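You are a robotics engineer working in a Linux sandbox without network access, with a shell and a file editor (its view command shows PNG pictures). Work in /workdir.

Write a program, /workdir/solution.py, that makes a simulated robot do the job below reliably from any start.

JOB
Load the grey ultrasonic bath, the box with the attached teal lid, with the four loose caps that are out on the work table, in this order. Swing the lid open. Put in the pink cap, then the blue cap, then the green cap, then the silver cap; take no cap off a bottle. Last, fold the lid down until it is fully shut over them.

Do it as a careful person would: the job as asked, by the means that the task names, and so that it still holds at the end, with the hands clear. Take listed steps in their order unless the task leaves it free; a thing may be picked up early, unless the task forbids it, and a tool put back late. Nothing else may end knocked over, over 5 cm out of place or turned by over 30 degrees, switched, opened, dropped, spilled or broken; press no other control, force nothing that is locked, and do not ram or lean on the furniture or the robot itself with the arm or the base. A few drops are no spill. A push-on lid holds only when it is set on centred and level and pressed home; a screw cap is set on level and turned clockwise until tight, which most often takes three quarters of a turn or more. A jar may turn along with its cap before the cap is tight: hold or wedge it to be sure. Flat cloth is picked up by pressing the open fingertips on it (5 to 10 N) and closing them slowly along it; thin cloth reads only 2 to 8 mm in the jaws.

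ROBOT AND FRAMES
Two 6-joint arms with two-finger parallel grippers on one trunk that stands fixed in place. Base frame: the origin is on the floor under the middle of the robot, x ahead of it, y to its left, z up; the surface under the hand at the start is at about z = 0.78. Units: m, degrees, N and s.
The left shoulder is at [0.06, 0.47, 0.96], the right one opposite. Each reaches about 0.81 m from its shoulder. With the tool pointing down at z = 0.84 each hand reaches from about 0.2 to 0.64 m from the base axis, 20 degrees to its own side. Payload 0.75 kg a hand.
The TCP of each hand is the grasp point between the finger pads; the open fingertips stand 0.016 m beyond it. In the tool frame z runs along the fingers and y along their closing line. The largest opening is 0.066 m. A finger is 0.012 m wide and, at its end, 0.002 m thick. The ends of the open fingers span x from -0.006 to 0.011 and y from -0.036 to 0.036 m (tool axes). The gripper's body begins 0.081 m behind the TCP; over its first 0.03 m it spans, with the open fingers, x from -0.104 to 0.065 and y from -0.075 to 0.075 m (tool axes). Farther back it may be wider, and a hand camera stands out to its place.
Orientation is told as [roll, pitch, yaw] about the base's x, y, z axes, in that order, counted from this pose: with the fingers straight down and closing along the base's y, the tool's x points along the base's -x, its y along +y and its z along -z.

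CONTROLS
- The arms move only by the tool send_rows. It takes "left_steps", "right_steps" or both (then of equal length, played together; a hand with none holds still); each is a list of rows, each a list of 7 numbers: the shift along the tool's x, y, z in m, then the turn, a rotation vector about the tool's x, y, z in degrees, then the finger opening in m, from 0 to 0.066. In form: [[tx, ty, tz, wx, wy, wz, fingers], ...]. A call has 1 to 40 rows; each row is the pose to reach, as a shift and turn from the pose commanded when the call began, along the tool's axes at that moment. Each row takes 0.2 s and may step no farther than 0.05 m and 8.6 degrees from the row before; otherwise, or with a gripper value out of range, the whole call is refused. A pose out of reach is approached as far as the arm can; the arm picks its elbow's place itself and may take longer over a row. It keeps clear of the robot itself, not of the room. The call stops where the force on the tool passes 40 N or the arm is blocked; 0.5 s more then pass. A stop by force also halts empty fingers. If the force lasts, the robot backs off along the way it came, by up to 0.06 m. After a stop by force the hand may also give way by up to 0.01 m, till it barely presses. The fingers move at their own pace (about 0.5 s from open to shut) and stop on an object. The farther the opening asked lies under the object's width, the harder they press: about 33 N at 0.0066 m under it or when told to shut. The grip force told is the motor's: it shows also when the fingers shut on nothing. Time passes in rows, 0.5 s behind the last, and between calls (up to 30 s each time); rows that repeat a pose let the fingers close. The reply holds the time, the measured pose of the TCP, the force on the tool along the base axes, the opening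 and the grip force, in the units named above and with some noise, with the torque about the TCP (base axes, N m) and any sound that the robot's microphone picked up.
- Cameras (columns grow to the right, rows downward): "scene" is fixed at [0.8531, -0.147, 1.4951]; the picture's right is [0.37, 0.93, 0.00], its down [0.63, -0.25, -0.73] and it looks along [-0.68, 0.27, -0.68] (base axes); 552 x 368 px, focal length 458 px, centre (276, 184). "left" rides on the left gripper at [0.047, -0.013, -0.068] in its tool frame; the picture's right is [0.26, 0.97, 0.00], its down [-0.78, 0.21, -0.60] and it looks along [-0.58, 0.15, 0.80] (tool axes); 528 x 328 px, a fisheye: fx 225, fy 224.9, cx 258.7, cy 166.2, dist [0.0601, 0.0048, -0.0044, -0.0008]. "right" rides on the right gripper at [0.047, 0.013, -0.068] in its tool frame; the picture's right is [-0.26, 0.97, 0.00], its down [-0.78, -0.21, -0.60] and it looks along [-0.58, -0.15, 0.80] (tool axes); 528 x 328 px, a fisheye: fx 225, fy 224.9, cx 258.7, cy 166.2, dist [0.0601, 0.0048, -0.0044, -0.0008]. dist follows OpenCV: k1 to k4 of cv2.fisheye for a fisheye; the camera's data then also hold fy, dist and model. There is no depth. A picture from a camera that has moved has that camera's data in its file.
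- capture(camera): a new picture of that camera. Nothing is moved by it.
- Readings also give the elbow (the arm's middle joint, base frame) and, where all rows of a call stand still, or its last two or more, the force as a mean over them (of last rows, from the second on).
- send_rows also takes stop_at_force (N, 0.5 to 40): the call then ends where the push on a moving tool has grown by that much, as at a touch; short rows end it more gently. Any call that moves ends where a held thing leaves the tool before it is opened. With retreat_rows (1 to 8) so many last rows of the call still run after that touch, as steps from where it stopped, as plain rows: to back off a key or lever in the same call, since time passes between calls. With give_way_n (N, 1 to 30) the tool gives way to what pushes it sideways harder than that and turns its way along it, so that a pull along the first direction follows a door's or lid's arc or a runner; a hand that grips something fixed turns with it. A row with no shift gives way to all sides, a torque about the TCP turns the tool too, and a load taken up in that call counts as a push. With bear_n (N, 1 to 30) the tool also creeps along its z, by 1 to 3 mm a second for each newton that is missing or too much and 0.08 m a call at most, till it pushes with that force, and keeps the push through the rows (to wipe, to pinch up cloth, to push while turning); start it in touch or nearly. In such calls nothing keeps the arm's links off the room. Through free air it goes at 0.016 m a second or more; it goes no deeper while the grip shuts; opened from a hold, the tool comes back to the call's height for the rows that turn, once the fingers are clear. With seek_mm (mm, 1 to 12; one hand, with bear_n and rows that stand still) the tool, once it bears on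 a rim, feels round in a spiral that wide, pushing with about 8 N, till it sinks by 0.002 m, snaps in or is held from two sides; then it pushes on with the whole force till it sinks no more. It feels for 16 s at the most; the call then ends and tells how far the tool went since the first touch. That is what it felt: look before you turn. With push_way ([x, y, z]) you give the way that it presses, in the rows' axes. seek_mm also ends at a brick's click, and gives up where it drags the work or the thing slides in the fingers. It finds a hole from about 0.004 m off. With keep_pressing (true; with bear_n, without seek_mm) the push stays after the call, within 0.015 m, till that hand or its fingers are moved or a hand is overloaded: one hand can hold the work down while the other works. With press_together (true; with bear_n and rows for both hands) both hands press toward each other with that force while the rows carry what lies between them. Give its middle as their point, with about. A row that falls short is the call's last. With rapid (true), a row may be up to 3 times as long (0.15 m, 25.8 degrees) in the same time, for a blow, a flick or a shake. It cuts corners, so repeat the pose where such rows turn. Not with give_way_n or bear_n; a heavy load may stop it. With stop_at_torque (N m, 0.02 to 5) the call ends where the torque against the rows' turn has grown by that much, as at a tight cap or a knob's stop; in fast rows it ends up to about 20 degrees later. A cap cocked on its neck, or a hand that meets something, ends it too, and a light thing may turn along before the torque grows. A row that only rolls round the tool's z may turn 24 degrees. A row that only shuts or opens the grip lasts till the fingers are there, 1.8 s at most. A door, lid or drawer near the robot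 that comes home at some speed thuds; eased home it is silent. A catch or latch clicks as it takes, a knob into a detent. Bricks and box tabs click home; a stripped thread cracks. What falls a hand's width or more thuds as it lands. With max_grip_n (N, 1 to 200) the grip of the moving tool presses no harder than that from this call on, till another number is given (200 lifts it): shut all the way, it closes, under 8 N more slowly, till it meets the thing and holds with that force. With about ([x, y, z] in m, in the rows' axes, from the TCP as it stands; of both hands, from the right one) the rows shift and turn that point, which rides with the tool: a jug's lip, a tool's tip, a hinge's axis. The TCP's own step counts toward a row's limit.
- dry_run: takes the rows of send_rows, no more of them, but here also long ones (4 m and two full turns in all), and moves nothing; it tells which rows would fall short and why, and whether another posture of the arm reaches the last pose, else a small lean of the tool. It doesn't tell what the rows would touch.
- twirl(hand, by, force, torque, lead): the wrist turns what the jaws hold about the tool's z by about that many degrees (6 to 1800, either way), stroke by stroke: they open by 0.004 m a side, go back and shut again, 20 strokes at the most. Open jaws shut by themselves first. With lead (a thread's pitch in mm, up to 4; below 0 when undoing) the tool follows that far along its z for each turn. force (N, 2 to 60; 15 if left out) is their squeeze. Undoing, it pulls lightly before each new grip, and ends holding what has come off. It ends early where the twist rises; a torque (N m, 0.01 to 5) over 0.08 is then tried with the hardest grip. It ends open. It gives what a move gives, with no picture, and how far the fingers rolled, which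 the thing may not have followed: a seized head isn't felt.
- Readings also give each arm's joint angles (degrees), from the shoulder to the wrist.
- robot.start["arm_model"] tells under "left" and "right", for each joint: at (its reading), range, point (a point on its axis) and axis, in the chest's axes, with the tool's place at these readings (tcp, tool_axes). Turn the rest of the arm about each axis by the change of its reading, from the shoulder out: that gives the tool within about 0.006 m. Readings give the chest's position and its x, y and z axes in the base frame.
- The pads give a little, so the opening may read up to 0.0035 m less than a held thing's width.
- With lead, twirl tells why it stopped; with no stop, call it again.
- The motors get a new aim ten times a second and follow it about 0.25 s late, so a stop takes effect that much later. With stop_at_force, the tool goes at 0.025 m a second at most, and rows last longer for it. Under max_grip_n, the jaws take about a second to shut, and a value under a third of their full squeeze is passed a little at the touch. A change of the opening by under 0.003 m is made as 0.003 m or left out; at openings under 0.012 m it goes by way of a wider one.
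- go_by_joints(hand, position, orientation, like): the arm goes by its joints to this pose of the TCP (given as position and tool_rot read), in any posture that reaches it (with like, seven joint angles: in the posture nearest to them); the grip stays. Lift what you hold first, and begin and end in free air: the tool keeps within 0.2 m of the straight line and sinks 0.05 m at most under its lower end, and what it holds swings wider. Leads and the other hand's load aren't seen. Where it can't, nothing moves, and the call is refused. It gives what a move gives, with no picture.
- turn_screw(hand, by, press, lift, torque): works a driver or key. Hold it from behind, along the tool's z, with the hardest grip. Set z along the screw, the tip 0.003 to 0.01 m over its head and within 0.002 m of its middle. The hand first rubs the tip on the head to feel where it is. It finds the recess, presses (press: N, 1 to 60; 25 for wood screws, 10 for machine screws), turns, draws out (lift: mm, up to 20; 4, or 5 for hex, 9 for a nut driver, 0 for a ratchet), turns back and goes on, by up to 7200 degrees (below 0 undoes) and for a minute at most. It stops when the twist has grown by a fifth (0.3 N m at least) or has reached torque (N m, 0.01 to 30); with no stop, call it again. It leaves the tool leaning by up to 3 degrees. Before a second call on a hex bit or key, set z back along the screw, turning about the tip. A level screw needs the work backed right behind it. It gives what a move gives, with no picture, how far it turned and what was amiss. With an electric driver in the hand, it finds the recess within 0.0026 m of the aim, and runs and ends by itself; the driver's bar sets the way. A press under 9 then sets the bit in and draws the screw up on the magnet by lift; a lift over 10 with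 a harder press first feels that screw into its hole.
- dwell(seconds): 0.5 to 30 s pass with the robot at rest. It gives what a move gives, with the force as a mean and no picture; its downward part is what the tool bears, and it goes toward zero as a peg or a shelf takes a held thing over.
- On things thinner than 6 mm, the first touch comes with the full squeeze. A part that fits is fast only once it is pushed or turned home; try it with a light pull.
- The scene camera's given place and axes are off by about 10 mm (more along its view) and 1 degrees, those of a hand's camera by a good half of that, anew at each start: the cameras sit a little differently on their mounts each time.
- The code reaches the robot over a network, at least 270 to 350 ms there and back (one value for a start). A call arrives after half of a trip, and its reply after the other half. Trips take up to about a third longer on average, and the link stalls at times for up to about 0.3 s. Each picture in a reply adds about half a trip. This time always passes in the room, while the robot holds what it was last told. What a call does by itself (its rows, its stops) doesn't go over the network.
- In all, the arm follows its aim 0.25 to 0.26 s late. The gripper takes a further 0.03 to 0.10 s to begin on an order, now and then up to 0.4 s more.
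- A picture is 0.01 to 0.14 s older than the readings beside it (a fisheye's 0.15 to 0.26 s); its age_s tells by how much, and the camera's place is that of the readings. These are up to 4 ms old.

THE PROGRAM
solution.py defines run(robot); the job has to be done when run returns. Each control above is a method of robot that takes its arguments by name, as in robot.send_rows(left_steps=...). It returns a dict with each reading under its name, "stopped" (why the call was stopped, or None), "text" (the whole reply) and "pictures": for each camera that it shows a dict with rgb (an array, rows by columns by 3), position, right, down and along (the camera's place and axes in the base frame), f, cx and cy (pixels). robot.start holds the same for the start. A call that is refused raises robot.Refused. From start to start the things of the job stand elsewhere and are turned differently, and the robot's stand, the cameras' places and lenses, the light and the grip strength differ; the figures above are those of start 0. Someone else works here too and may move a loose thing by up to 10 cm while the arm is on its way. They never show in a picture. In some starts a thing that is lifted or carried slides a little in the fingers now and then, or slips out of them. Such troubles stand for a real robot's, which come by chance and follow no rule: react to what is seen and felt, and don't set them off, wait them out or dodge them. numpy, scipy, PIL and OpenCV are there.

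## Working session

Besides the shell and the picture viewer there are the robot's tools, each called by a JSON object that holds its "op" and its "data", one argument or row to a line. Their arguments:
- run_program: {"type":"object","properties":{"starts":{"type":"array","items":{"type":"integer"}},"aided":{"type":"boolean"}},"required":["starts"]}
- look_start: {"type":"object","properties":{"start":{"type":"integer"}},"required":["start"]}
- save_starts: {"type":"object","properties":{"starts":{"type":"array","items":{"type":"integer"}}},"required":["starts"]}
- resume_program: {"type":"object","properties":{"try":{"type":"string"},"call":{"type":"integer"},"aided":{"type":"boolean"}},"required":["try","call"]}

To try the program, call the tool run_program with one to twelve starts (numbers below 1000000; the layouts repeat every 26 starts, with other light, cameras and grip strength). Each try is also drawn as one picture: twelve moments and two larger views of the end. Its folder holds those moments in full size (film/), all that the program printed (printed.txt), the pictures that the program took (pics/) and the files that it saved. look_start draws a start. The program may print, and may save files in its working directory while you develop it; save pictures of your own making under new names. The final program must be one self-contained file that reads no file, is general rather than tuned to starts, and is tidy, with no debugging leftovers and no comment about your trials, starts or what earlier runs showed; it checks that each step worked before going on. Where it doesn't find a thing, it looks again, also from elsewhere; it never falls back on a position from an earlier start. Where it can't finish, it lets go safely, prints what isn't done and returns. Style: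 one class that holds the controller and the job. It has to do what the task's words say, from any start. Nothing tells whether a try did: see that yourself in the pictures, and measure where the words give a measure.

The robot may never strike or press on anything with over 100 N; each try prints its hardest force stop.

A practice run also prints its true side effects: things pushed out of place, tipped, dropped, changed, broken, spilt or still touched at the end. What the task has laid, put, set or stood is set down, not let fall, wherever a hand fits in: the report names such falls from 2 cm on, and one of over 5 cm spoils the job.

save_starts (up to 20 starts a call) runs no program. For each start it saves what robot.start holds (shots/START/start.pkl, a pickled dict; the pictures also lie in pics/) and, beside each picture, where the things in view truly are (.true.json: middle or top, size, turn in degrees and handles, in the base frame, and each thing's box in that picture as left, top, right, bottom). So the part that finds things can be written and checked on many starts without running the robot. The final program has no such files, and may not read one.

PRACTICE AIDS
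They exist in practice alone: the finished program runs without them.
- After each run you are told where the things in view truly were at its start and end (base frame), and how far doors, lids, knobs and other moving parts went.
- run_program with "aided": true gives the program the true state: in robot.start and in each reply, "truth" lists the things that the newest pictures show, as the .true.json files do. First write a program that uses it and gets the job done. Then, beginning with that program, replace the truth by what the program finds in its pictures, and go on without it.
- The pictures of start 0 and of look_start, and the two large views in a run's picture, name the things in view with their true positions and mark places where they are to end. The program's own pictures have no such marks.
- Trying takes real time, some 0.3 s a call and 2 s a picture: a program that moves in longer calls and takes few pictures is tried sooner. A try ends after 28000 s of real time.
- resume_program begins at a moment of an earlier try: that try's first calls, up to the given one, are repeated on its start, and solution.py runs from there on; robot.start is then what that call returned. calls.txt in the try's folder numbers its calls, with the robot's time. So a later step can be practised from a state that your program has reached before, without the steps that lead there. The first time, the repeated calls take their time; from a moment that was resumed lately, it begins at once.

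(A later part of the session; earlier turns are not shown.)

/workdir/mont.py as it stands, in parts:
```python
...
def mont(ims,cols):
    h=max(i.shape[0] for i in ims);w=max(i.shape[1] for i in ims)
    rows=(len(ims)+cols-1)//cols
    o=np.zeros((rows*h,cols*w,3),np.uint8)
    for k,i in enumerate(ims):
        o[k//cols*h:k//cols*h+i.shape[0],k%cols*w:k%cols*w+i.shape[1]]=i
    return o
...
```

```bash
cd /workdir && sed -n 520,1000p solution.py
```

```text
        the fit if at least that share of the outline is met and it isn't too surprising."""
        prior = np.linalg.inv(self.covariance)
        nudges = np.vstack([np.zeros(len(state)), 1e-6 * np.eye(len(state))])
        for reach in reaches:
            points, outward = self.outline(view, part, state)
            pixels = self.part_pixels(view, part, state, points)
            normals = unit(self.part_pixels(view, part, state, points + 1e-4 * outward) - pixels)
            offsets, found = find_edges(view, part, pixels, normals, reach)
            if found.sum() < 6:
                return False
            edges = (pixels + offsets[:, None] * normals)[found]
            for _ in range(3):
                errors = dot(self.part_pixels(view, part, state + nudges, points[found]) - edges,
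                             normals[found])
                slopes = (errors[1:] - errors[0]) / 1e-6
                weights = 1 / (1 + (3 * errors[0] / reach) ** 2)
                information = prior + (slopes * weights) @ slopes.T
                pull = prior @ (self.state - state) - slopes @ (weights * errors[0])
                state = state + np.linalg.solve(information, pull)
        met = (np.abs(errors[0]) < 1.2).sum() / len(points)
        change = state - self.state
        if met < least or change @ prior @ change > surprise:
            return False
        if part == "lid" and (self.lid_misfit(view, state) > 0.2 or self.grazes(view, state)):
            return False
        covariance = np.linalg.inv(information)
        self.state, self.covariance = state, (covariance + covariance.T) / 2
        return True

    def lid_misfit(self, view, state):
        """The share of the lid's face where the picture clearly shows something else."""
        grid = vector(*np.meshgrid(np.linspace(-0.9, 0.9, 12), np.linspace(-0.9, 0.9, 8)), 0.0)
        face = LID_CENTRE + LID_HALF * grid.reshape(-1, 3)
        origin, axes = lid_pose(state)
        face = face[self.in_sight(self.camera_pose(view, state)[0], origin + face @ axes.T, state, False)]
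        return (pick(view.kinds["lid"], self.part_pixels(view, "lid", state, face)) == -1).sum() / 96

    def grazes(self, view, state):
        """Whether the lid is seen too nearly from its edge to tell anything."""
        return lid_slant(state, self.camera_pose(view, state)[0]) < 0.33

    def see_lid(self, view):
        """Update the bath and its lid from a view; if they aren't where they were, search anew."""
        reaches = (8, 5, 3, 2)
        if not self.bath_known:
            state = self.face_handle(view, self.match(view, "lid", 6000))
            self.bath_known = self.fuse(view, "lid", state, reaches, 0.45, 50)
            return self.bath_known
        if self.fuse(view, "lid", self.match(view, "lid"), reaches, 0.2, 50):
            return True
        misplaced = self.lid_misfit(view, self.state) >= 0.3 and not self.grazes(view, self.state)
        if view.camera in HANDS and not misplaced:
            return False
        covariance, place = self.covariance.copy(), self.state[BATH].copy()
        for doubt in (LID_MOVED_DOUBT, BATH_MOVED_DOUBT, np.maximum(LID_MOVED_DOUBT, BATH_MOVED_DOUBT)):
            self.forget(BATH_AND_LID, doubt)
            if self.fuse(view, "lid", self.match(view, "lid", 6000), reaches, 0.5, 25):
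                self.move_load(place)
                return True
        self.covariance = covariance
        return False

    def move_load(self, place):
        """The caps in the tank have come along with the bath from this place."""
        swing = turn(Z, self.state[2] - place[2])[:2, :2]
        for name, cap in self.caps.items():
            if cap.floor == TANK_FLOOR:
                self.state[CAP[name]][:2] = self.state[:2] + swing @ (self.state[CAP[name]][:2] - place[:2])
                self.forget(CAP[name], CAP_DOUBT)

    def face_handle(self, view, state):
        """The shut lid looks alike after half a turn: take the heading where its dark bar is."""
        states = np.array([state, state])
        states[:, 2] = (state[2] + np.array([0, np.pi]) + np.pi) % (2 * np.pi) - np.pi
        bar = BAR + vector(np.linspace(-0.8, 0.8, 9) * BAR_HALF, 0, 0)
        darkest = cv2.erode(view.smooth[..., 1], np.ones((7, 7), np.uint8))
        return states[pick(darkest, self.part_pixels(view, "lid", states, bar)).mean(1).argmin()]

    def in_sight(self, eye, points, state=None, with_lid=True):
        """Whether the lines from the eye to the points pass the bath's walls and its lid."""
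        state = self.state if state is None else state
        origin, bath = vector(state[X], state[Y], 0.0), turn(Z, state[2])
        a, b = np.broadcast_arrays((eye - origin) @ bath, (points - origin) @ bath)
        with np.errstate(divide="ignore", invalid="ignore"):
            corner = np.r_[BODY_HALF + 0.002, RIM - 0.002]
            low, high = (-corner - a) / (b - a), (corner + [0, 0.012, 0] - a) / (b - a)
            enter, leave = np.minimum(low, high).max(-1), np.maximum(low, high).min(-1)
            clear = (enter > leave) | (enter > 1) | (leave < 0)
            at_rim = a + (b - a) * high[..., 2:]
            clear |= ((np.abs(at_rim[..., :2]) < TANK_HALF) & (np.abs(b[..., :2]) < TANK_HALF)).all(-1)
            if with_lid:
                a, b = ((v - HINGE) @ turn(X, -state[LID]) - LID_CENTRE for v in (a, b))
                crossing = a + (b - a) * a[..., 2:] / (a - b)[..., 2:]
                clear &= (a[..., Z] * b[..., Z] > 0) | (np.abs(crossing) > LID_HALF).any(-1)
        return clear

    def spot_cap(self, view, name, rest, area):
        """The place in an area where a cap that rests like this suits the picture best; its score."""
        eye, axes = self.camera_pose(view, self.state)
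        kind = view.kinds[name]

        def cost(places):
            centre, R = self.cap_pose(name, places, rest)
            points, outward = cap_outline(apply(back(R), eye - centre), *CAP_SIZE[name])
            rim, beyond, core = (project(view.lens, (centre[:, None] + local @ back(R) - eye) @ axes)
                                 for local in (points, points + 0.004 * outward, 0.55 * points))
            nx, ny = np.moveaxis(unit(beyond - rim), -1, 0)
            edge = dot(pick(view.edges, rim), vector(nx * nx - ny * ny, 2 * nx * ny))
            filled = (pick(kind, core) == 1).mean(1)
            if name == "silver":
                edge = np.where(pick(view.plain, rim) & pick(view.plain, beyond), edge, 0.1)
                sides = np.sort(vector(*(side.mean(1) for side in np.split(edge, [8, 16, 20, 24], 1))))
                return -(sides @ [0.25, 0.25, 0.2, 0.15, 0.15]) * np.minimum(1.15 * filled, 1) ** 2
            return -(0.8 * edge.mean(1) + 0.2) * filled + 0.3 * (pick(kind, beyond[:, :24]) == 1).mean(1)

        count = max(int(np.prod(area[1] - area[0]) / 0.0012 ** 2), 5000)
        places = self.rng.uniform([*area[0], 0], [*area[1], np.pi], (count, 3))
        centres = self.cap_pose(name, places, rest)[0]
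        pixels = self.pixels(view, centres)
        keep = pick(kind, pixels) == 1
        places, centres, pixels = places[keep], centres[keep], pixels[keep]
        keep = self.in_sight(eye, centres)
        keep &= (self.from_bath(centres) == 0) == (rest.floor == TANK_FLOOR)
        if name == "silver":
            keep &= norm(centres - eye) < 0.45
            for other in self.other_caps(name, rest.floor):
                keep &= norm(centres - other) > (0.035 if rest.floor == TABLE else 0.016)
        if not keep.any():
            return None, 0.0
        size = view.lens["f"] * CAP_SIZE[name][1] / np.median(norm(centres - eye))
        edges = view.edges * (view.plain if name == "silver" else kind == 1)[..., None]
        curved = (cv2.GaussianBlur(norm(edges), (0, 0), size)
                  - norm(cv2.GaussianBlur(edges, (0, 0), size)))
        places = places[keep][np.argsort(-pick(curved, pixels[keep]))[:15000]]
        place, worst = evolve(self.rng, cost, places, np.array([0.002, 0.002, 0.4]), 5, 150)
        return place, -worst

    def from_bath(self, points):
        """The distance of points from the bath's footprint; zero over it."""
        local = (points[..., :2] - self.state[:2]) @ turn(Z, self.state[2])[:2, :2]
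        return norm(np.maximum(np.abs(local) - BODY_HALF, 0))

    def see_cap(self, view, name):
        """Update a cap from a view: near its place if that is known, else wherever it may be."""
        cap, where = self.caps[name], CAP[name]
        if cap.known:
            areas = {cap.floor: self.state[where][:2] + [[-0.025], [0.025]]}
        else:
            areas = {TABLE: self.table + [[0.01, 0], [0, 0]]}
            if name in self.over_tank:
                areas[TANK_FLOOR] = self.state[:2] + [[-0.08], [0.08]]
        eye, options = self.camera_pose(view, self.state)[0], []
        for floor, area in areas.items():
            for lying in (False, True):
                rest = SimpleNamespace(known=True, lying=lying, floor=floor)
                place, score = self.spot_cap(view, name, rest, area)
                if place is not None:
                    change = place - self.state[where]
                    familiar = (rest == cap and norm(change[:2]) < 0.004
                                and not (lying and abs(np.sin(change[2])) > 0.25))
                    far = norm(eye - vector(*place[:2], floor)) > 0.25
                    score -= lying * (0.15 if far and name == "silver" else 0.05)
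                    liking = 0.1 * familiar - 0.15 * (lying and name not in self.touched)
                    options.append((score + liking, score, place, rest))
        if not options:
            return False
        place, rest = max(options, key=lambda option: option[0])[2:]
        score = max(option[1] for option in options if norm((option[2] - place)[:2]) < 0.02)
        if score < (0.5 if name != "silver" else 0.32 if cap.known else 0.48):
            return False
        state = self.state.copy()
        place[2] -= np.pi * np.round((place[2] - state[where][2]) / np.pi)
        state[where] = place if rest.lying else [*place[:2], state[where][2]]
        self.caps[name] = rest
        if cap == rest:
            self.covariance[where, where] += np.diag([0.0004, 0.0004, 0.05]) ** 2
            if self.fuse(view, name, state, (3, 2), 0.4, 14):
                return True
        self.state = state
        self.forget(where, CAP_DOUBT)
        self.fuse(view, name, state, (3, 2), 0.4, 14)
        return True

    def trace_cord(self, view):
        """Note where thin dark things, such as the bath's cord, lie on the table."""
        green = view.smooth[..., 1]
        around = cv2.morphologyEx(green, cv2.MORPH_CLOSE, np.ones((17, 17), np.uint8))
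        pixels = self.pixels(view, TABLE_GRID)
        shown = pick(view.valid & (around > 50), pixels)
        shown &= self.in_sight(self.camera_pose(view, self.state)[0], TABLE_GRID)
        self.cord[shown] = pick(green < 0.4 * around, pixels)[shown]
        self.cord_distance = distance_transform_edt(~self.cord, GRID_STEP)

    def find_table_edge(self, view):
        """Note how far ahead the table begins: at the last line that runs along its whole front."""
        ahead = np.arange(0.18, 0.38, 0.002)
        pixels = self.pixels(view, vector(*np.meshgrid(ahead, np.arange(-0.36, 0.36, 0.01)), TABLE))
        light = np.log(pick(view.smooth[..., 1], pixels) + 6)
        steps = cv2.morphologyEx(light, cv2.MORPH_GRADIENT, np.ones((1, 7), np.uint8)) > 0.1
        shown = pick(view.valid, pixels)
        lines = (steps & shown).sum(0) > 0.55 * shown.sum(0)
        if lines.any():
            self.table[0, X] = ahead[lines].max() - 0.008

    def from_cord(self, points):
        return pick(self.cord_distance, (points[..., :2] - WORK_AREA[0]) / GRID_STEP)

    def cap_centre(self, name):
        return self.part_pose(name, self.state)[0]

    def other_caps(self, name, floor):
        return [self.cap_centre(other) for other, cap in self.caps.items()
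                if cap.known and cap.floor == floor and other != name]

    def capture(self, camera):
        return self.prepare(camera, self.robot.capture(camera=camera)["pictures"][camera])

    def look(self, camera, sought=()):
        """Take a picture and update the bath, the caps of known place and the sought ones."""
        view = self.capture(camera)
        self.seen = set()
        if self.see_lid(view):
            self.seen, self.bath_in_doubt = {"lid"}, False
        elif not self.grazes(view, self.state) and self.lid_misfit(view, self.state) > 0.45:
            self.bath_in_doubt = True
        for name, cap in self.caps.items():
            if self.bath_known and (cap.known or name in sought) and self.see_cap(view, name):
                self.seen.add(name)
        self.trace_cord(view)
        return self.seen

    # ------------------------------------------------------------------------ planning

    def clearances(self, hand, q, gap, skip=(), lid=None):
        """The arm's least distance from each thing in the room, for poses q and lid angles."""
        p, R, elbow = forward(hand, q)
        centres, radii = hand_spheres(hand, gap)
        if self.held or "load" in skip:
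            centres, radii = np.vstack([centres, CAP_GRIP]), np.r_[radii, 0.0125]
        wrist = (p - WRIST * R[..., Z])[..., None, :]
        forearm = wrist + np.linspace(0.15, 0.9, 5)[:, None] * (elbow[..., None, :] - wrist)
        points = np.concatenate([p[..., None, :] + centres @ back(R), forearm], -2)
        radii = np.r_[radii, np.full(5, 0.035)].astype(np.float32)
        tips = (norm(points - p[..., None, :]).reshape(-1, len(radii))[0] < 0.06).astype(np.float32)
        room = list(np.moveaxis(points, -1, 0).astype(np.float32))
        local = (points - vector(*self.state[:2], 0.0)) @ turn(Z, self.state[2])
        x, y, z = bath = list(np.moveaxis(local, -1, 0).astype(np.float32))
        lid = np.array(self.state[LID] if lid is None else lid, np.float32)[..., None]
        dy, dz = y - float(HINGE[Y]), z - RIM
        on_lid = [x, dy * np.cos(lid) - dz * np.sin(lid), dy * np.sin(lid) + dz * np.cos(lid)]

        tank = box_distance([x, y], (0, 0), TANK_HALF - TANK_CORNER) - TANK_CORNER
        body = box_distance(bath, (0, 0.001, 0), (*(BODY_HALF + 0.001), RIM))
        post = [np.abs(x)] + on_lid[1:]
        things = {
            "table": z - TABLE + tips * ("floor" in skip),
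            "clutter": box_distance(room, (1.17, 0, 0), (0.5, 1, 1.015)),
            "robot": box_distance(room, (0, 0, 0), (0.2, 1, 0.9)),
            "walls": np.maximum(body, -tank),
            "button": box_distance(bath, (0.042, -0.06, 0.836), (0.012, 0.008, 0.012)),
            "hinges": box_distance(bath, HINGE + [0, 0.002, -0.004], (0.062, 0.008, 0.01)),
            "lid": box_distance(on_lid, LID_CENTRE, LID_HALF),
            "posts": box_distance(post, (BAR_HALF, BAR[Y], 0.017), (BAR_RADIUS, BAR_RADIUS, 0.012)),
            "bar": box_distance(on_lid, BAR, (BAR_HALF, BAR_RADIUS, BAR_RADIUS)) + tips * ("bar" in skip)}
        for name, cap in self.caps.items():
            if cap.known and name not in skip:
                cx, cy, cz = self.cap_centre(name).tolist()
                radius, half = CAP_SIZE[name]
                across = np.hypot(room[X] - cx, room[Y] - cy)
                size = (half, radius) if cap.lying else (radius, half)
                things[name] = box_distance([across, z], (0, cz), size) + 0.006 * (cap.floor > TABLE)
        if self.stance[OTHER[hand]] is not None and "other hand" not in skip:
            tool, axes, _ = forward(OTHER[hand], self.stance[OTHER[hand]])
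            things["other hand"] = np.minimum.reduce([
                box_distance(np.moveaxis(((points - tool) @ axes).astype(np.float32), -1, 0), *box)
                for box in HAND_BOXES])
        return np.stack([(distance - radii).min(-1) for distance in things.values()], -1)

    def move_cost(self, hand, q, gap, lid=None, skip=(), wanted=0.014):
        """How near the joints' limits and the things about each of these joint paths comes."""
        lid = np.broadcast_to(self.state[LID] if lid is None else lid, q.shape[:2])
        read = q - self.state[OFFSETS[hand]]
        excess = np.maximum(LOWEST - read, read - HIGHEST).max(1)
        jumps = (np.abs(np.diff(q, axis=1)) > 60 * DEG).any((1, 2))
        cost = (np.maximum(excess / (5 * DEG) + 1.5, 0) ** 2).sum(1)
        cost += (np.maximum(46 * DEG - read[..., 2].min(1), 0) / (8 * DEG)) ** 2
        cost += UNSAFE * ((excess > 0).any(1) + jumps)
        near = np.nonzero((excess < 3 * DEG).all(1))[0]
        cost += 10 * UNSAFE
        for some in np.array_split(near, len(near) // 100 + 1):
            if len(some):
                free = self.clearances(hand, q[some], gap, skip, lid[some]).min(1)
                cost[some] += ((np.maximum(wanted - free, 0) * 3.5 / wanted) ** 2).sum(1)
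                cost[some] += UNSAFE * ((free < 0.002).any(1) - 10)
        return cost

    def search(self, hand, shape, ranges, gap, skip=(), wanted=0.014, tries=2500):
        """The best move of a kind. shape turns rows of parameters into the tool's positions and
        orientations along the move, the lid's angles with them and a cost of its own."""
        low, high = np.array(ranges, float).T

        def cost(rows):
            p, R, lid, extra = shape(rows)
            return self.move_cost(hand, inverse(hand, p, R), gap, lid, skip, wanted) + extra

        move = SimpleNamespace(hand=hand, shape=shape, weigh=cost, bounds=(low, high), gap=gap)
        results = []
        while len(results) < 4 and all(worst > 10 for _, worst in results):
            population = self.rng.uniform(low, high, (tries, len(low)))
            results.append(evolve(self.rng, cost, population, 0.25 * (high - low), 10, 160, move.bounds))
        self.improve(move, np.array([choice for choice, _ in results]), 0.01, 2)
        return move

    def improve(self, move, population, spread, rounds):
        """Search on from these parameters, and give the move the best ones and their joint path."""
        low, high = move.bounds
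        move.choice, move.cost = evolve(self.rng, move.weigh, population, spread * (high - low),
                                        rounds, 160, move.bounds)
        p, R = move.shape(move.choice[None])[:2]
        move.path = inverse(move.hand, p[0], R[0])

    def refresh(self, move):
        """Fit a move to the newest estimate; whether it is still safe."""
        self.improve(move, move.choice[None], 0.0, 0)
        if move.cost >= UNSAFE:
            self.improve(move, move.choice[None], 0.03, 4)
        return move.cost < UNSAFE

    def plan_view(self, hand, targets, distance, tried, squareness):
        """A pose whose camera looks at these points from about so far, above the fingertips, and
        which is unlike the tried ones. Several points span a face, which is seen squarely."""
        sight = np.array([-np.sin(18 * DEG), 0, np.cos(18 * DEG)])
        now = self.true_joints(hand)

        def shape(rows):
            R = aimed(*rows.T[:3])
            eye = targets.mean(0) - rows[:, 3:] * (R @ sight)
            p = eye - R @ self.mounts[hand]
            q = inverse(hand, p, R)
            extra = 30 * (1 - self.in_sight(eye[:, None], targets).mean(1))
            extra += ((rows[:, 3] - distance) / 0.03) ** 2 + 0.3 * norm(q - now)
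            if len(targets) > 1:
                face = unit(np.cross(targets[1] - targets[0], targets[2] - targets[0]))
                extra += 150 * np.maximum(squareness - np.abs(R @ sight @ face), 0) ** 2
            for posture in tried:
                extra += 8 * np.exp(-(norm((q - posture) * [2, 2, 1.5, 1, 1, 0.6]) / (75 * DEG)) ** 2)
            return p[:, None], R[:, None], None, extra

        ranges = [(-np.pi, np.pi), (-60 * DEG, 60 * DEG), (-55 * DEG, 55 * DEG),
                  (distance - 0.04, distance + 0.1)]
        return self.search(hand, shape, ranges, WIDE_OPEN, ("other hand",), wanted=0.06)

    def plan_leg(self, hand, hold, end):
        """Pinch the lid by its bar or its edge, swing it to an angle and back away from it.
        The tool may roll round the bar and lean about its closing line on the way."""
        point, reach, rolls = LID_HOLDS[hold]
        along = np.r_[0, 0, np.linspace(0, 1, 9), 1, 1]
        backing = np.r_[0.055, 0.025, np.zeros(9), 0.025, 0.055][:, None]

        def shape(rows):
            flip, slide, roll, last_roll, lean, last_lean = rows.T[:, :, None]
            lid = self.state[LID] + along * (end - self.state[LID])
            origin, axes = lid_pose(vector(*self.state[BATH], lid))
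            R = (axes @ turn(X, -roll - along * (last_roll - roll))
                 @ turn(Y, lean + along * (last_lean - lean)) @ turn(Z, np.pi * flip.round()) @ DOWN)
            p = origin + apply(axes, point + vector(slide, 0, 0)) - R @ LID_GRIP - backing * R[..., Z]
            extra = (last_roll - roll) ** 2 + ((last_lean - lean) / (25 * DEG)) ** 2
            if hold == "bar":
                extra += (slide / reach) ** 2 + (lean ** 2 + last_lean ** 2) / (35 * DEG) ** 2
            else:
                extra += ((np.abs(slide) - reach) / 0.025) ** 2 + (lean ** 2 + last_lean ** 2) / 2
            return p, R, lid, extra[:, 0]

        ranges = [(0, 1), (-reach, reach), rolls, rolls] + 2 * [(-90 * DEG, 90 * DEG)]
        move = self.search(hand, shape, ranges, LID_GAP, (hold,), tries=6000)
        move.hold, move.end = hold, end
        return move

    def plan_swing(self, end):
        """The legs that bring the lid to an angle: one hand's, or, where the raised bar is out of
        reach, a leg at the bar and one at the edge, with a handover between them."""
        start = self.state[LID]
        holds = list(LID_HOLDS) if min(start, end) > LID_STAYS else ["bar"]
        options = [[self.plan_leg(hand, hold, end)] for hand in HANDS for hold in holds]
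        if min(legs[0].cost for legs in options) > HANDOVER_COST and abs(end - start) > 70 * DEG:
            first, second = ("bar", "edge") if end > start else ("edge", "bar")
            for middle in HANDOVER_ANGLES:
                for hand in HANDS:
                    leg = self.plan_leg(hand, first, middle)
                    self.state[LID], self.stance[hand] = middle, leg.path[-3]
                    options.append([leg, self.plan_leg(OTHER[hand], second, end)])
                    self.state[LID], self.stance[hand] = start, None
        costs = [sum(leg.cost for leg in legs) if len(legs) == 1
                 else max(leg.cost for leg in legs) + HANDOVER_COST for legs in options]
        if min(costs) >= UNSAFE:
            raise RuntimeError("no safe way to swing the lid")
        return options[np.argmin(costs)]

    def plan_pick(self, hand, name, best_lean=0.0):
        """Come down on a cap, if possible with the lean at which it is to be set down."""
        backing = np.array([0.07, 0.045, 0.02, 0.0])[:, None]
        gap = 2 * CAP_SIZE[name][0] + 0.018

        def shape(rows):
            heading, lean, side, upward = rows.T
            centre, axes = self.part_pose(name, self.state)
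            if self.caps[name].lying:
                along = self.state[CAP[name]][2]
                heading = along + np.pi * ((heading - along) / np.pi).round()
            R = aimed(heading, lean, side)
            grip = centre + [0, 0, 0.001 if self.caps[name].lying else 0.0055]
            away = unit(vector(0, 0, upward) - (1 - upward[:, None]) * R[..., Z])
            p = (grip - R @ CAP_GRIP)[:, None] + backing * away[:, None]
            extra = (side / (5 * DEG)) ** 2 + (lean / (45 * DEG)) ** 2 + upward ** 2
            for across in (-0.45 * gap, 0.45 * gap):
                extra += 3 * np.exp(-(self.from_cord(grip + across * R[..., Y]) / 0.008) ** 2)
            if not self.caps[name].lying:
                extra += ((lean - best_lean) / (15 * DEG)) ** 2
            for failed in self.failed_picks:
                extra += 6 * np.exp(2 * ((R * failed).sum((1, 2)) - 3))
            farther_out = inverse(hand, p[:, :1] + [[0.04], [0.08]] * away[:, None], R[:, None])
            room = self.clearances(hand, farther_out, gap).min((1, 2))
            extra += (np.maximum(0.035 - room, 0) / 0.008) ** 2
            return p, R[:, None], None, extra

        ranges = [(-np.pi, np.pi), (-55 * DEG, 55 * DEG), (-15 * DEG, 15 * DEG), (0, 1)]
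        return self.search(hand, shape, ranges, gap, (name, "floor"), wanted=0.018)

    def plan_put(self, hand, name, hold=None, taker=None):
        """Set a cap down in the tank, or on the table for a taker. hold is its centre and axis in
        the tool; without it, the cap is taken to be upright in the fingers however they lean."""
        floor = TABLE if taker else TANK_FLOOR
        radius, half = CAP_SIZE[name]
        rising = np.array([0.105, 0.08, 0.06, 0.04, 0.02, 0.0])[:, None]
        others = self.other_caps(name, floor)

        def shape(rows):
            x, y, height, heading, lean, side, upward = rows.T
            R = aimed(heading, lean, side)
            if hold is None:
                offset, upright = R @ CAP_GRIP - [0, 0, 0.0055], np.cos(side)
            else:
                offset, upright = R @ hold[0], np.minimum(np.abs((R @ hold[1])[:, Z]), 1)
            centre = vector(x, y, floor + height + half * upright + radius * np.sqrt(1 - upright ** 2))
            extra = (height / 0.005) ** 2 + (np.maximum(height - 0.012, 0) / 0.001) ** 2
            if not self.caps[name].lying:
                extra += np.minimum(np.arccos(upright) / (12 * DEG), 4) ** 2
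            if floor == TANK_FLOOR:
                extra += 2 * np.exp(-(x / 0.022) ** 2) + 1.5 * np.exp(-(y / 0.012) ** 2)
                centre = centre @ turn(Z, self.state[2]).T + vector(*self.state[:2], 0.0)
            else:
                stretch = norm((centre - SHOULDER[taker])[:, :2])
                extra += (np.maximum(stretch - 0.54, 0) / 0.02) ** 2
                extra += (np.maximum(self.table[0, X] + 0.07 - x, 0) / 0.012) ** 2
                extra += 20 * np.exp(-(self.from_cord(centre) / 0.025) ** 2)
                extra += 20 * np.exp(-(self.from_bath(centre) / 0.04) ** 2)
            for other in others:
                apart = norm((centre - other)[:, :2])
                extra += 4 * np.exp(-(apart / (0.03 if floor == TANK_FLOOR else 0.06)) ** 2)
                extra += (np.maximum(0.029 - apart, 0) / 0.0015) ** 2
            away = vector(0, 0, upward) - (1 - upward[:, None]) * R[..., Z]
            p = (centre - offset)[:, None] + rising * (away / away[:, 2:])[:, None]
            tips = p[:, -1, Z] + (R @ [PAD_X, 0, 0.016])[:, Z] - floor
            return p, R[:, None], None, extra + UNSAFE * (tips < 0.004)

        area = [(-0.052, 0.052), (-0.022, 0.022)] if floor == TANK_FLOOR else [(0.29, 0.55), (-0.25, 0.25)]
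        ranges = area + [(0.001, 0.018), (-np.pi, np.pi), (-55 * DEG, 55 * DEG),
                         (-35 * DEG, 35 * DEG), (0, 1)]
        move = self.search(hand, shape, ranges, 2 * radius + 0.007, (name, "floor", "load"), tries=8000)
        move.floor, move.taker = floor, taker
        return move

    def hold_of(self, name, q, hand):
        """A cap's centre and axis in the tool once the fingers have shut on it at these joints."""
        p, R, _ = forward(hand, q)
        centre, axes = self.part_pose(name, self.state)
        return (centre - p) @ R * [1, 0, 1], unit(axes[:, Z] @ R * [1, 0, 1])

    def plan_carry(self, hand, name, taker=None):
        """One hand's pick of a cap and its put, matched to each other."""
        put = self.plan_put(hand, name, taker=taker)
```

```bash
cd /workdir && sed -n 1000,1515p solution.py
```

```text
        put = self.plan_put(hand, name, taker=taker)
        take = self.plan_pick(hand, name, put.choice[4])
        ease = put.cost
        if max(take.cost, put.cost) < UNSAFE:
            put = self.plan_put(hand, name, self.hold_of(name, take.path[-1], hand), taker)
        return SimpleNamespace(take=take, put=put, ease=ease, cost=take.cost + put.cost)

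    def plan_transfer(self, name, may_relay):
        """How to pick a cap and where to put it: into the tank, or, if no hand can do both well,
        on the table for the hand that reaches best into the tank."""
        options = [self.plan_carry(hand, name) for hand in HANDS]
        giver = min(options, key=lambda option: option.take.cost).take.hand
        best = min(options, key=lambda option: option.ease)
        if may_relay and all(option.cost > best.ease + RELAY_COST for option in options):
            relay = self.plan_carry(giver, name, best.put.hand)
            place = self.state[CAP[name]].copy()
            self.state[CAP[name]][:2] = relay.put.choice[:2]
            relay.cost += self.plan_carry(best.put.hand, name).cost + RELAY_COST - relay.put.cost / 2
            self.state[CAP[name]] = place
            options.append(relay)
        options = [option for option in options if max(option.take.cost, option.put.cost) < UNSAFE]
        return min(options, key=lambda option: option.cost, default=None)

    def plan_route(self, hand, goal):
        """Joint angles that lead through free air from where the arm is to the goal, with the
        elbow bent and a load kept low."""
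        start = self.true_joints(hand)
        times = 1.5 - 1.5 * np.cos(np.linspace(0, np.pi, 40))
        blend = np.maximum(1 - np.abs(times[:, None] - np.arange(4)), 0)

        def corners(rows):
            return np.linspace(start, goal, 4) + np.pad(rows.reshape(-1, 2, 6), ((0, 0), (1, 1), (0, 0)))

        def cost(rows):
            path = blend @ corners(rows)
            p, R, _ = forward(hand, path)
            steps = norm(np.diff(p, axis=1)) + 0.1 * norm(np.diff(R, axis=1)).max(-1)
            free = self.clearances(hand, path, max(self.gap[hand], 0.02))
            at_ends = free[0, [0, -1]].min(0)
            swept = (free[:, 1:] + free[:, :-1] - steps[..., None]).min(1) / 2
            grazing = np.maximum(np.minimum(at_ends - 0.005, 0.004) - swept, 0).sum(1)
            closing_in = np.maximum(np.minimum(at_ends, 0.03) - free.min(1), 0) / 0.006
            crowding = np.maximum(0.04 - free[:, 1:], 0) / 0.01
            read = corners(rows)[:, 1:3] - self.state[OFFSETS[hand]]
            beyond = np.maximum(np.maximum(LOWEST - read, read - HIGHEST), 0).sum((1, 2))
            stretch = (np.maximum(50 * DEG - read[..., 2], 0) / (8 * DEG)) ** 2
            height = np.maximum(p[..., Z].max(1) - max(0.99, *p[0, [0, -1], Z]), 0) / 0.05
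            return (dot(closing_in, closing_in) + 10 * dot(dot(crowding, crowding), steps) + norm(rows)
                    + stretch.mean(1) + (1 if self.held else 0.2) * height
                    + 1000 * (beyond + grazing) + UNSAFE * (grazing > 0))

        straight = np.zeros((1, 12))
        if cost(straight)[0] < 1.5:
            return goal[None]
        spread = np.tile([10, 14, 14, 20, 15, 30], 2) * DEG
        for tries in (100, 300, 600):
            detours = self.rng.normal(size=(tries, 12)) * spread * self.rng.uniform(0, 1.5, (tries, 1))
            best, worst = evolve(self.rng, cost, np.vstack([straight, detours]), spread / 2, 6, tries // 2)
            if worst < tries / 10:
                break
        if worst >= UNSAFE:
            raise RuntimeError(f"no free way for the {hand} arm")
        return corners(best[None])[0, 1:]

    # ------------------------------------------------------------------------ moving

    def read_joints(self, hand):
        return inverse(hand, *self.tool_reading(hand))

    def true_joints(self, hand):
        return self.read_joints(hand) + self.state[OFFSETS[hand]]

    def opening(self, hand):
        return self.reading[f"{hand}_finger_gap"]

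    def send(self, hand, rows, **options):
        """Send rows; whether they ran to their end. After a stop, or a row that falls short, the
        commanded pose is known only roughly."""
        self.reading = self.robot.send_rows(**{f"{hand}_steps": rows}, **options)
        if self.reading["stopped"]:
            self.command[hand] = self.read_joints(hand)
        if self.reading["stopped"] or "out of reach" in self.reading["text"]:
            self.adrift.add(hand)
        return not self.reading["stopped"]

    def drive(self, hand, path, pace, settle):
        """Send the rows for a path of true joint angles; whether they ran to their end. Each joint
        is led by the lag that friction gives it in its direction. What lag remains is learnt."""
        start = self.read_joints(hand)
        goals = paced(hand, np.vstack([start, path - self.state[OFFSETS[hand]]]), pace)
        lags = [start - self.command[hand]]
        for goal, step in zip(goals[1:], np.diff(goals, axis=0)):
            bounds = joint_lags(hand, goal) + self.extra_lag[hand]
            lags.append(np.clip(lags[-1] - 25 * step, *bounds))
        commands = subdivide(hand, goals - lags, 0.045, 8.2 * DEG)[1:]
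        commands = np.vstack([commands] + settle * [commands[-1]])
        for part in np.array_split(commands, len(commands) // 40 + 1):
            origin, axes, _ = forward(hand, self.command[hand])
            p, R, _ = forward(hand, part)
            turns = Rotation.from_matrix(axes.T @ R).as_rotvec(degrees=True)
            rows = np.c_[(p - origin) @ axes, turns, np.full(len(p), self.gap[hand])]
            finished = self.send(hand, rows.tolist())
            self.stance[hand] = self.true_joints(hand)
            if not finished:
                return False
            self.command[hand] = part[-1]
        lag = self.read_joints(hand) - commands[-1]
        surplus = ((bounds == lags[-1]) | [lag < bounds[0], lag > bounds[1]]) * (lag - bounds)
        if hand in self.adrift:
            self.command[hand] = self.command[hand] + 0.8 * surplus.sum(0)
        elif settle > 1:
            self.extra_lag[hand] = np.clip(self.extra_lag[hand] + 0.7 * surplus, -DEG, DEG)
        return True

    def follow(self, hand, path, pace=1.0, settle=1):
        """Go along a path; whether the arm got there. The friction of a nearly straight arm can set
        off the force stop; it then goes on more slowly. Any other force may have moved the bath."""
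        for _ in range(5):
            path = subdivide(hand, np.vstack([self.true_joints(hand), path]), 0.01, 2 * DEG)[1:]
            if self.drive(hand, path, pace, settle):
                return True
            if "force" not in self.reading["stopped"]:
                break
            if self.read_joints(hand)[2] > 50 * DEG:
                self.bath_in_doubt = True
                break
            nearest = norm(path - self.true_joints(hand)).argmin()
            path, pace = path[min(nearest + 1, len(path) - 1):], min(0.6 * pace, 0.3)
        return False

    def reach(self, hand, path, tolerance=0.0015):
        """Follow a short path slowly, then correct till the tool is at its end."""
        arrived = self.follow(hand, path, 0.4, settle=3)
        for slack in (0, 0, 0.001, 0.002, 0.004):
            now = self.true_joints(hand)
            if not arrived or self.miss(hand, path[-1]) < tolerance + slack:
                break
            goal = np.where(np.abs(path[-1:] - now) > 0.08 * DEG, path[-1:], now)
            arrived = self.follow(hand, goal, settle=3)
        return arrived and self.miss(hand, path[-1]) < tolerance + 0.005

    def miss(self, hand, q):
        return norm(forward(hand, self.true_joints(hand))[0] - forward(hand, q)[0])

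    def grip(self, hand, gap, force=CAP_FORCE):
        """Move the fingers alone; gives the opening at which they come to rest."""
        self.gap[hand] = gap
        for _ in range(2):
            if self.send(hand, [[0, 0, 0, 0, 0, 0, gap]] * 2, max_grip_n=force):
                break
        return self.opening(hand)

    def open_up(self, hand):
        """Free the camera's view by opening the fingers wide, if there is room for that."""
        room = self.clearances(hand, self.true_joints(hand), WIDE_OPEN).min()
        if self.gap[hand] < WIDE_OPEN and room > 0.012:
            self.grip(hand, WIDE_OPEN)

    def travel(self, hand, goal):
        return self.follow(hand, self.plan_route(hand, goal), 0.7 if self.held else 1.0)

    def park(self, hand):
        """Bring a hand to its place aside; there a commanded pose that has drifted is set right."""
        joints = inverse(hand, PARKING[hand], DOWN)
        if self.stance[hand] is not None:
            for _ in range(3):
                if self.travel(hand, joints + self.state[OFFSETS[hand]]):
                    break
            else:
                raise RuntimeError(f"the {hand} arm is held up")
        if hand in self.adrift or norm(self.tool_reading(hand)[0] - PARKING[hand]) > 0.01:
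            self.reading = self.robot.go_by_joints(hand=hand, position=PARKING[hand].tolist(),
                                                   orientation=[0, 0, 0])
            self.command[hand] = joints
            self.adrift.discard(hand)
        self.stance[hand] = None

    def park_both(self):
        for hand in HANDS:
            self.park(hand)

    def call_up(self, hand):
        """Make ready for this hand to work alone."""
        self.park(OTHER[hand])
        if hand in self.adrift:
            self.park(hand)

    def back_out(self, move):
        """Leave along a move's way in, from wherever the hand has got to."""
        for _ in range(2):
            nearest = np.argmin([self.miss(move.hand, q) for q in move.path])
            if self.follow(move.hand, move.path[max(nearest - 1, 0)::-1], 0.5):
                return

    # ------------------------------------------------------------------------ the job

    def inspect(self, hands, targets, distance, tried, sought=(), squareness=0.95):
        """Look at these points with the better placed of the hands; gives what was seen.
        The posture is added to the tried ones."""
        move = min((self.plan_view(hand, targets, distance, tried, squareness) for hand in hands),
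                   key=lambda move: move.cost + 3 * (self.stance[move.hand] is None))
        tried.append(move.path[0])
        if move.cost >= UNSAFE:
            return set()
        self.call_up(move.hand)
        self.travel(move.hand, move.path[0])
        self.open_up(move.hand)
        return self.look(move.hand, sought)

    def inspect_lid(self, hands, tried, sought=()):
        origin, axes = lid_pose(self.state)
        corners = origin + (LID_CENTRE + LID_HALF * SQUARE) @ axes.T
        return "lid" in self.inspect(hands, corners, 0.22, tried, sought, 0.72)

    def calibrate(self):
        """Learn each camera's mount from the fingertips, find the bath, and learn each arm's
        errors from views of the lid in postures that differ as much as they can."""
        self.park_both()
        for hand in HANDS:
            for gap in (0.03, WIDE_OPEN):
                self.grip(hand, gap)
                view = self.capture(hand)
                self.fuse(view, "fingers", self.match(view, "fingers"), (5, 3, 2), 0.6, 30)
        overview = self.capture("scene")
        self.look("scene", ("pink", "blue", "green"))
        for hand, ahead in zip(2 * HANDS, (0.42, 0.42, 0.52, 0.52)):
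            if not self.bath_known:
                self.inspect([hand], [ahead, 0.05 * SIDE[hand], RIM] + 0.1 * SQUARE, 0.33, [])
        if not self.bath_known:
            raise RuntimeError("the bath was not found")
        for hand in HANDS:
            tried, good = [], 0
            while good < 5 and len(tried) < 9:
                good += self.inspect_lid([hand], tried, CAP_SIZE)
            if good < 3:
                raise RuntimeError(f"the {hand} camera did not make out the lid")
        self.find_table_edge(overview)

    def measure_lid(self, hands=HANDS):
        """Find the lid's angle and the bath's place again after they have changed."""
        tried = []
        views = "lid" in self.look("scene")
        if self.bath_in_doubt:
            self.park_both()
            views = "lid" in self.look("scene")
        while views < 3 and len(tried) < 4:
            views += 2 * self.inspect_lid(hands, tried)
        if not views:
            raise RuntimeError("the lid was not seen")

    def bath_stays(self, hand):
        """Look at the bath before reaching for it; whether it still is about where it was."""
        before = self.state[BATH].copy()
        self.look("scene")
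        self.look(hand)
        return not self.bath_in_doubt and norm((self.state[BATH] - before) * [1, 1, 0.1]) < 0.015

    def lid_moved(self, angle, doubt):
        """The lid has been led to about this angle, which may have dragged the bath a little."""
        self.state[LID] = angle
        self.forget(slice(LID, LID + 1), [doubt])
        self.covariance[BATH, BATH] += np.diag([0.002, 0.002, 1.0 * DEG]) ** 2

    def take_lid(self, leg):
        """Pinch the lid at the beginning of a leg; whether it is held."""
        hand = leg.hand
        self.gap[hand] = LID_GAP
        if not self.travel(hand, leg.path[0]):
            return False
        self.open_up(hand)
        if not self.bath_stays(hand):
            return False
        self.grip(hand, LID_GAP)
        if self.refresh(leg) and self.reach(hand, leg.path[:2], 0.003) and self.reach(hand, leg.path[2:3]):
            width = self.grip(hand, 0.0, LID_FORCE)
            if width < 0.012 and (leg.hold == "edge" or width > 0.003):
                return True
        self.leave_lid(hand)
        return False

    def leave_lid(self, hand):
        """Let go of the lid and draw back; over a shut lid the fingers open as far as there is room."""
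        p, R, _ = forward(hand, self.true_joints(hand))
        path = inverse(hand, p - np.array([[0], [0.025], [0.055]]) * R[:, Z], R)
        gaps = [gap for gap in (0.026, 0.032, 0.038) if self.state[LID] < LID_SHUT
                and self.clearances(hand, path, gap, ("bar",)).min() > 0.004]
        self.grip(hand, max(gaps, default=LID_GAP - 0.004))
        self.follow(hand, np.clip(path[1:], LOWEST - 3 * DEG, HIGHEST + 3 * DEG), 0.4)

    def carry_lid(self, hand, path, end):
        """Swing the held lid along a path, and ease it through the last degrees to its end."""
        degrees = max(round(abs(end - self.state[LID]) / DEG), 14)
        path = resample(path, np.arange(len(path)), degrees + 1)
        gentle = step_sizes(hand, path[-11:], *ROW).sum() / 35 if end < LID_SHUT else 0.2
        arrived = (self.follow(hand, path[2:-10], 0.4, settle=0)
                   and self.follow(hand, path[-10:], gentle))
        self.lid_moved(max(end, 0), (5 if arrived else 40) * DEG)
        return arrived

    def swing_lid(self, end):
        """One attempt to swing the lid to an angle."""
        self.park_both()
        start, holder = self.state[LID], None
        for leg in self.plan_swing(end):
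            if holder:
                self.look("scene")
                leg = self.plan_leg(leg.hand, leg.hold, end)
            if leg.cost >= UNSAFE or not self.take_lid(leg):
                if holder:
                    self.carry_lid(holder.hand, holder.path[-3:1:-1], start)
                break
            if holder:
                self.leave_lid(holder.hand)
                self.park(holder.hand)
            holder = leg
            if not self.carry_lid(leg.hand, leg.path[2:-2], leg.end):
                break
        if holder:
            self.leave_lid(holder.hand)

    def set_lid(self, end, done):
        """Swing the lid till the pictures show that it is where it should be."""
        for _ in range(4):
            if done(self.state[LID]):
                return
            self.swing_lid(end)
            self.measure_lid()
        if not done(self.state[LID]):
            raise RuntimeError(f"the lid stays at {self.state[LID] / DEG:.0f} degrees")

    def find_cap(self, name):
        """Search for a cap: from the fixed camera, then place by place, beginning where it was."""
        centre = vector(*self.state[:2], TABLE + 0.012)
        spots = [centre + turn(Z, self.state[2]) @ [x, y, 0]
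                 for x, y in ((0.14, 0), (-0.14, 0), (0, 0.12), (0, -0.11))]
        spots += [vector(x, y, centre[Z]) for x in (0.31, 0.45, 0.58) for y in (-0.32, -0.17, 0.17, 0.32)]
        spots += [vector(0.31, 0.0, centre[Z])]
        spots.sort(key=lambda spot: norm(spot - self.cap_centre(name)))
        if name in self.over_tank:
            spots.insert(0, centre + [0, 0, TANK_FLOOR - TABLE])
        if name in self.look("scene", [name]):
            return True
        tried = [[] for _ in spots]
        return any(name in self.inspect(HANDS, spot + 0.02 * SQUARE, distance, postures, [name])
                   for distance in (0.2, 0.16) for spot, postures in zip(spots, tried))

    def survey(self):
        """Find the caps that haven't been seen yet, so that the arms keep clear of them."""
        for name in CAP_SIZE:
            if not self.caps[name].known:
                self.state[CAP[name]][:2] = self.state[:2]
                self.find_cap(name)

    def confirm_cap(self, name):
        """See a cap at its place, from elsewhere if need be; else the place is no longer known."""
        tried = []
        while name not in self.seen and len(tried) < 3:
            self.inspect(HANDS, self.cap_centre(name)[None], 0.16, tried)
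        self.caps[name].known = name in self.seen

    def cap_stays(self, name, hand, must_see):
        """Look at a cap that is about to be taken; whether it still is about where it was."""
        before, lying = self.cap_centre(name), self.caps[name].lying
        if name not in self.look(hand):
            self.caps[name].known = False
            self.caps[name].known = name in self.look(hand, [name]) or not must_see
        cap = self.caps[name]
        return cap.known and cap.lying == lying and norm(self.cap_centre(name) - before) < 0.012

    def holds_cap(self, hand, name):
        return abs(self.opening(hand) - 2 * CAP_SIZE[name][0] + 0.001) < 0.005

    def pick_cap(self, name, move):
        """Take a cap and lift it; gives its hold in the tool, or None if it isn't held."""
        hand = move.hand
        self.call_up(hand)
        self.gap[hand] = move.gap
        if not (self.travel(hand, move.path[0]) and self.cap_stays(name, hand, True)):
            return None
        self.improve(move, move.choice[None], 0.03, 3)
        there = (move.cost < UNSAFE and self.reach(hand, move.path[:-1], 0.003)
                 and self.cap_stays(name, hand, False) and self.refresh(move))
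        if there:
            self.touched.add(name)
            there = self.reach(hand, move.path[-1:])
        hold = self.hold_of(name, self.true_joints(hand), hand)
        if there:
            self.grip(hand, 0.0)
            self.caps[name].known = False
            if self.holds_cap(hand, name):
                self.held = (hand, name)
                self.over_tank.discard(name)
            else:
                self.grip(hand, move.gap)
        self.back_out(move)
        return hold if self.held else None

    def put_cap(self, name, move):
        """Carry the held cap to a place and set it down; whether it was let go there."""
        hand = move.hand
        if not (self.travel(hand, move.path[0]) and self.holds_cap(hand, name) and self.bath_stays(hand)):
            return False
        there = (self.refresh(move) and self.reach(hand, move.path[:3], 0.002)
                 and self.reach(hand, move.path[3:5], 0.002)
                 and (self.reach(hand, move.path[5:], 0.002) or self.miss(hand, move.path[5]) < 0.013))
        if there and self.holds_cap(hand, name):
            p, R, _ = forward(hand, self.true_joints(hand))
            self.grip(hand, move.gap)
            self.held = None
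            self.state[CAP[name]][:2] = (p + R @ CAP_GRIP)[:2]
            self.forget(CAP[name], CAP_DOUBT)
            self.caps[name].known, self.caps[name].floor = True, move.floor
            if move.floor == TANK_FLOOR:
                self.over_tank.add(name)
        self.back_out(move)
        return not self.held

    def cap_lost(self, hand, name):
        """The cap has left the fingers: it is to be sought from below the hand."""
        self.held = None
        self.caps[name].known = False
        self.state[CAP[name]][:2] = self.tool_reading(hand)[0][:2]
        if self.from_bath(self.cap_centre(name)) < 0.07:
            self.over_tank.add(name)
        self.reading = self.robot.dwell(seconds=2)
        self.grip(hand, LID_GAP)

    def deliver(self, name, put, hold):
        """Set the held cap down as planned, trying other ways if that fails; then look at it."""
        hand = put.hand
        taker = put.taker
        for attempt in range(4):
            if not self.holds_cap(hand, name):
                self.cap_lost(hand, name)
                return
            if attempt:
                if self.bath_in_doubt:
                    self.measure_lid([OTHER[hand]])
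                self.call_up(hand)
                put = self.plan_put(hand, name, hold, taker if attempt < 3 else hand)
            if put.cost < UNSAFE and self.put_cap(name, put):
                break
        else:
            raise RuntimeError(f"the {name} cap could not be set down")
        self.open_up(hand)
        self.look(hand)
        self.confirm_cap(name)

    def load_cap(self, name):
        """Go on till the cap is seen in the tank, or went down into it and is seen nowhere else."""
        relays, self.failed_picks = 0, []
        for attempts_left in range(12, -1, -1):
            if not (self.caps[name].known or self.find_cap(name)):
                if name not in self.over_tank:
                    raise RuntimeError(f"the {name} cap was not found")
                print(f"The {name} cap went down over the tank and is seen nowhere else.")
                return
            if self.caps[name].floor == TANK_FLOOR:
                return
            if not attempts_left:
                raise RuntimeError(f"the {name} cap could not be brought into the tank")
            if self.bath_in_doubt:
                self.measure_lid()
            self.set_lid(LID_OPEN, lambda angle: angle > LID_STAYS)
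            self.park_both()
            plan = self.plan_transfer(name, relays < 3)
            if plan is None:
                self.caps[name].known = False
                continue
            hold = self.pick_cap(name, plan.take)
            if hold is None:
                self.failed_picks.append(forward(plan.take.hand, plan.take.path[-1])[1])
            else:
                relays += plan.put.floor == TABLE
                self.deliver(name, plan.put, hold)

    def check_load(self):
        """Make sure that the caps are all still in the tank."""
        for name in [name for name, cap in self.caps.items() if cap.known and name not in self.seen]:
            self.confirm_cap(name)
            self.load_cap(name)

    def give_up(self):
        """Set down what is held, and take the hands away."""
        try:
            if self.held:
                hand, name = self.held
                self.put_cap(name, self.plan_put(hand, name, taker=hand))
            for hand in HANDS:
                if not self.held and self.gap[hand] == 0:
                    self.leave_lid(hand)
                self.park(hand)
        except self.troubles as error:
            print(f"The hands stay where they are: {error}")

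    def run(self):
        """Do the steps in their order; each checks its own outcome and raises if it has failed."""
        steps = [("find the bath", self.calibrate),
                 ("find the caps", self.survey),
                 ("open the lid", lambda: self.set_lid(LID_OPEN, lambda angle: angle > LID_OPEN_ENOUGH))]
        steps += [(f"put in the {name} cap", lambda name=name: self.load_cap(name)) for name in CAP_SIZE]
        steps += [("check the load", self.check_load),
                  ("shut the lid", lambda: self.set_lid(LID_HOME, lambda angle: angle < LID_SHUT)),
                  ("clear the hands", self.park_both)]
        for number, (_, step) in enumerate(steps):
            try:
                step()
            except self.troubles as error:
                self.give_up()
                print(f"Stopped: {error}. Not done: {', '.join(text for text, _ in steps[number:])}.")
                return
        print("The four caps are in the bath and its lid is shut.")


def run(robot):
    BathLoader(robot).run()
```

```bash
cd /workdir && ls runs/025_start52019/pics | grep png | tr '\n' ' '; ls runs/025_start52019/film; cat mont.py | head -30
```

```text
000_left.png 000_right.png 000_scene.png 005_left.png 007_left.png 010_right.png 012_right.png 013_scene.png 014_scene.png 016_left.png 020_left.png 024_left.png 027_left.png 031_left.png 035_right.png 038_right.png 041_right.png 044_right.png 047_right.png 053_scene.png 054_right.png 065_scene.png 069_right.png 073_left.png 075_left.png 083_scene.png 084_left.png 094_left.png 098_right.png 100_right.png 108_scene.png 109_right.png 118_right.png 122_left.png 124_left.png 130_scene.png 131_left.png 138_left.png 142_right.png 144_right.png 150_scene.png 151_right.png 158_right.png 162_right.png 164_right.png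 170_scene.png 171_right.png 178_right.png 183_scene.png 184_right.png 196_scene.png 199_right.png 00_0s.png
01_18s.png
02_41s.png
03_77s.png
04_106s.png
05_133s.png
06_174s.png
07_221s.png
08_277s.png
09_342s.png
10_420s.png
11_464s.png
import sys,pickle,numpy as np,cv2
from PIL import Image
def mont(ims,cols):
    h=max(i.shape[0] for i in ims);w=max(i.shape[1] for i in ims)
    rows=(len(ims)+cols-1)//cols
    o=np.zeros((rows*h,cols*w,3),np.uint8)
    for k,i in enumerate(ims):
        o[k//cols*h:k//cols*h+i.shape[0],k%cols*w:k%cols*w+i.shape[1]]=i
    return o
if __name__=='__main__':
  for cam in ['scene','left','right']:
    for g in range(0,36,9):
        ims=[]
        for s in range(g,g+9):
            im=pickle.load(open(f'shots/{s}/start.pkl','rb'))['pictures'][cam]['rgb'].copy()
            cv2.putText(im,str(s),(5,20),0,0.7,(255,0,0),2)
            ims.append(im)
        Image.fromarray(mont(ims,3)).save(f'v/{cam}_{g}.png')
```

View /workdir/runs/025_start52019/film.png

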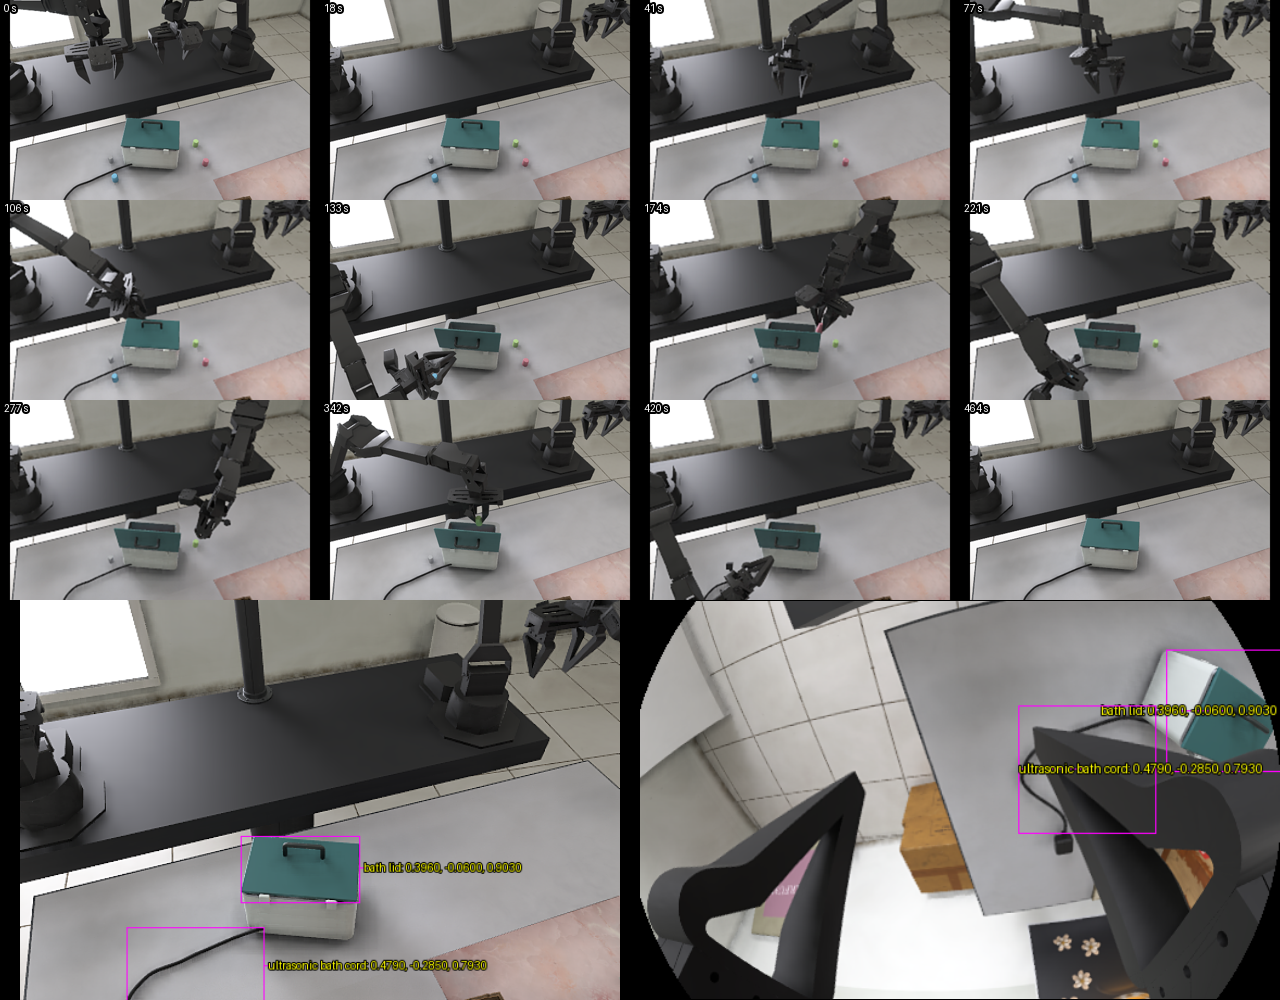

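```bash
cd /workdir && python3 - <<'E'
import cv2,numpy as np
from mont import mont
ims=[]
for n in "075_left 084_left 094_left 100_right 109_right 118_right 124_left 131_left 138_left 144_right 151_right 158_right 164_right 171_right 178_right".split():
    im=cv2.imread(f'runs/025_start52019/pics/{n}.png');cv2.putText(im,n,(5,20),0,.7,(0,0,255),2);ims.append(im)
cv2.imwrite('v/a.png',mont(ims,3))
E
```

```text
(no output)
```

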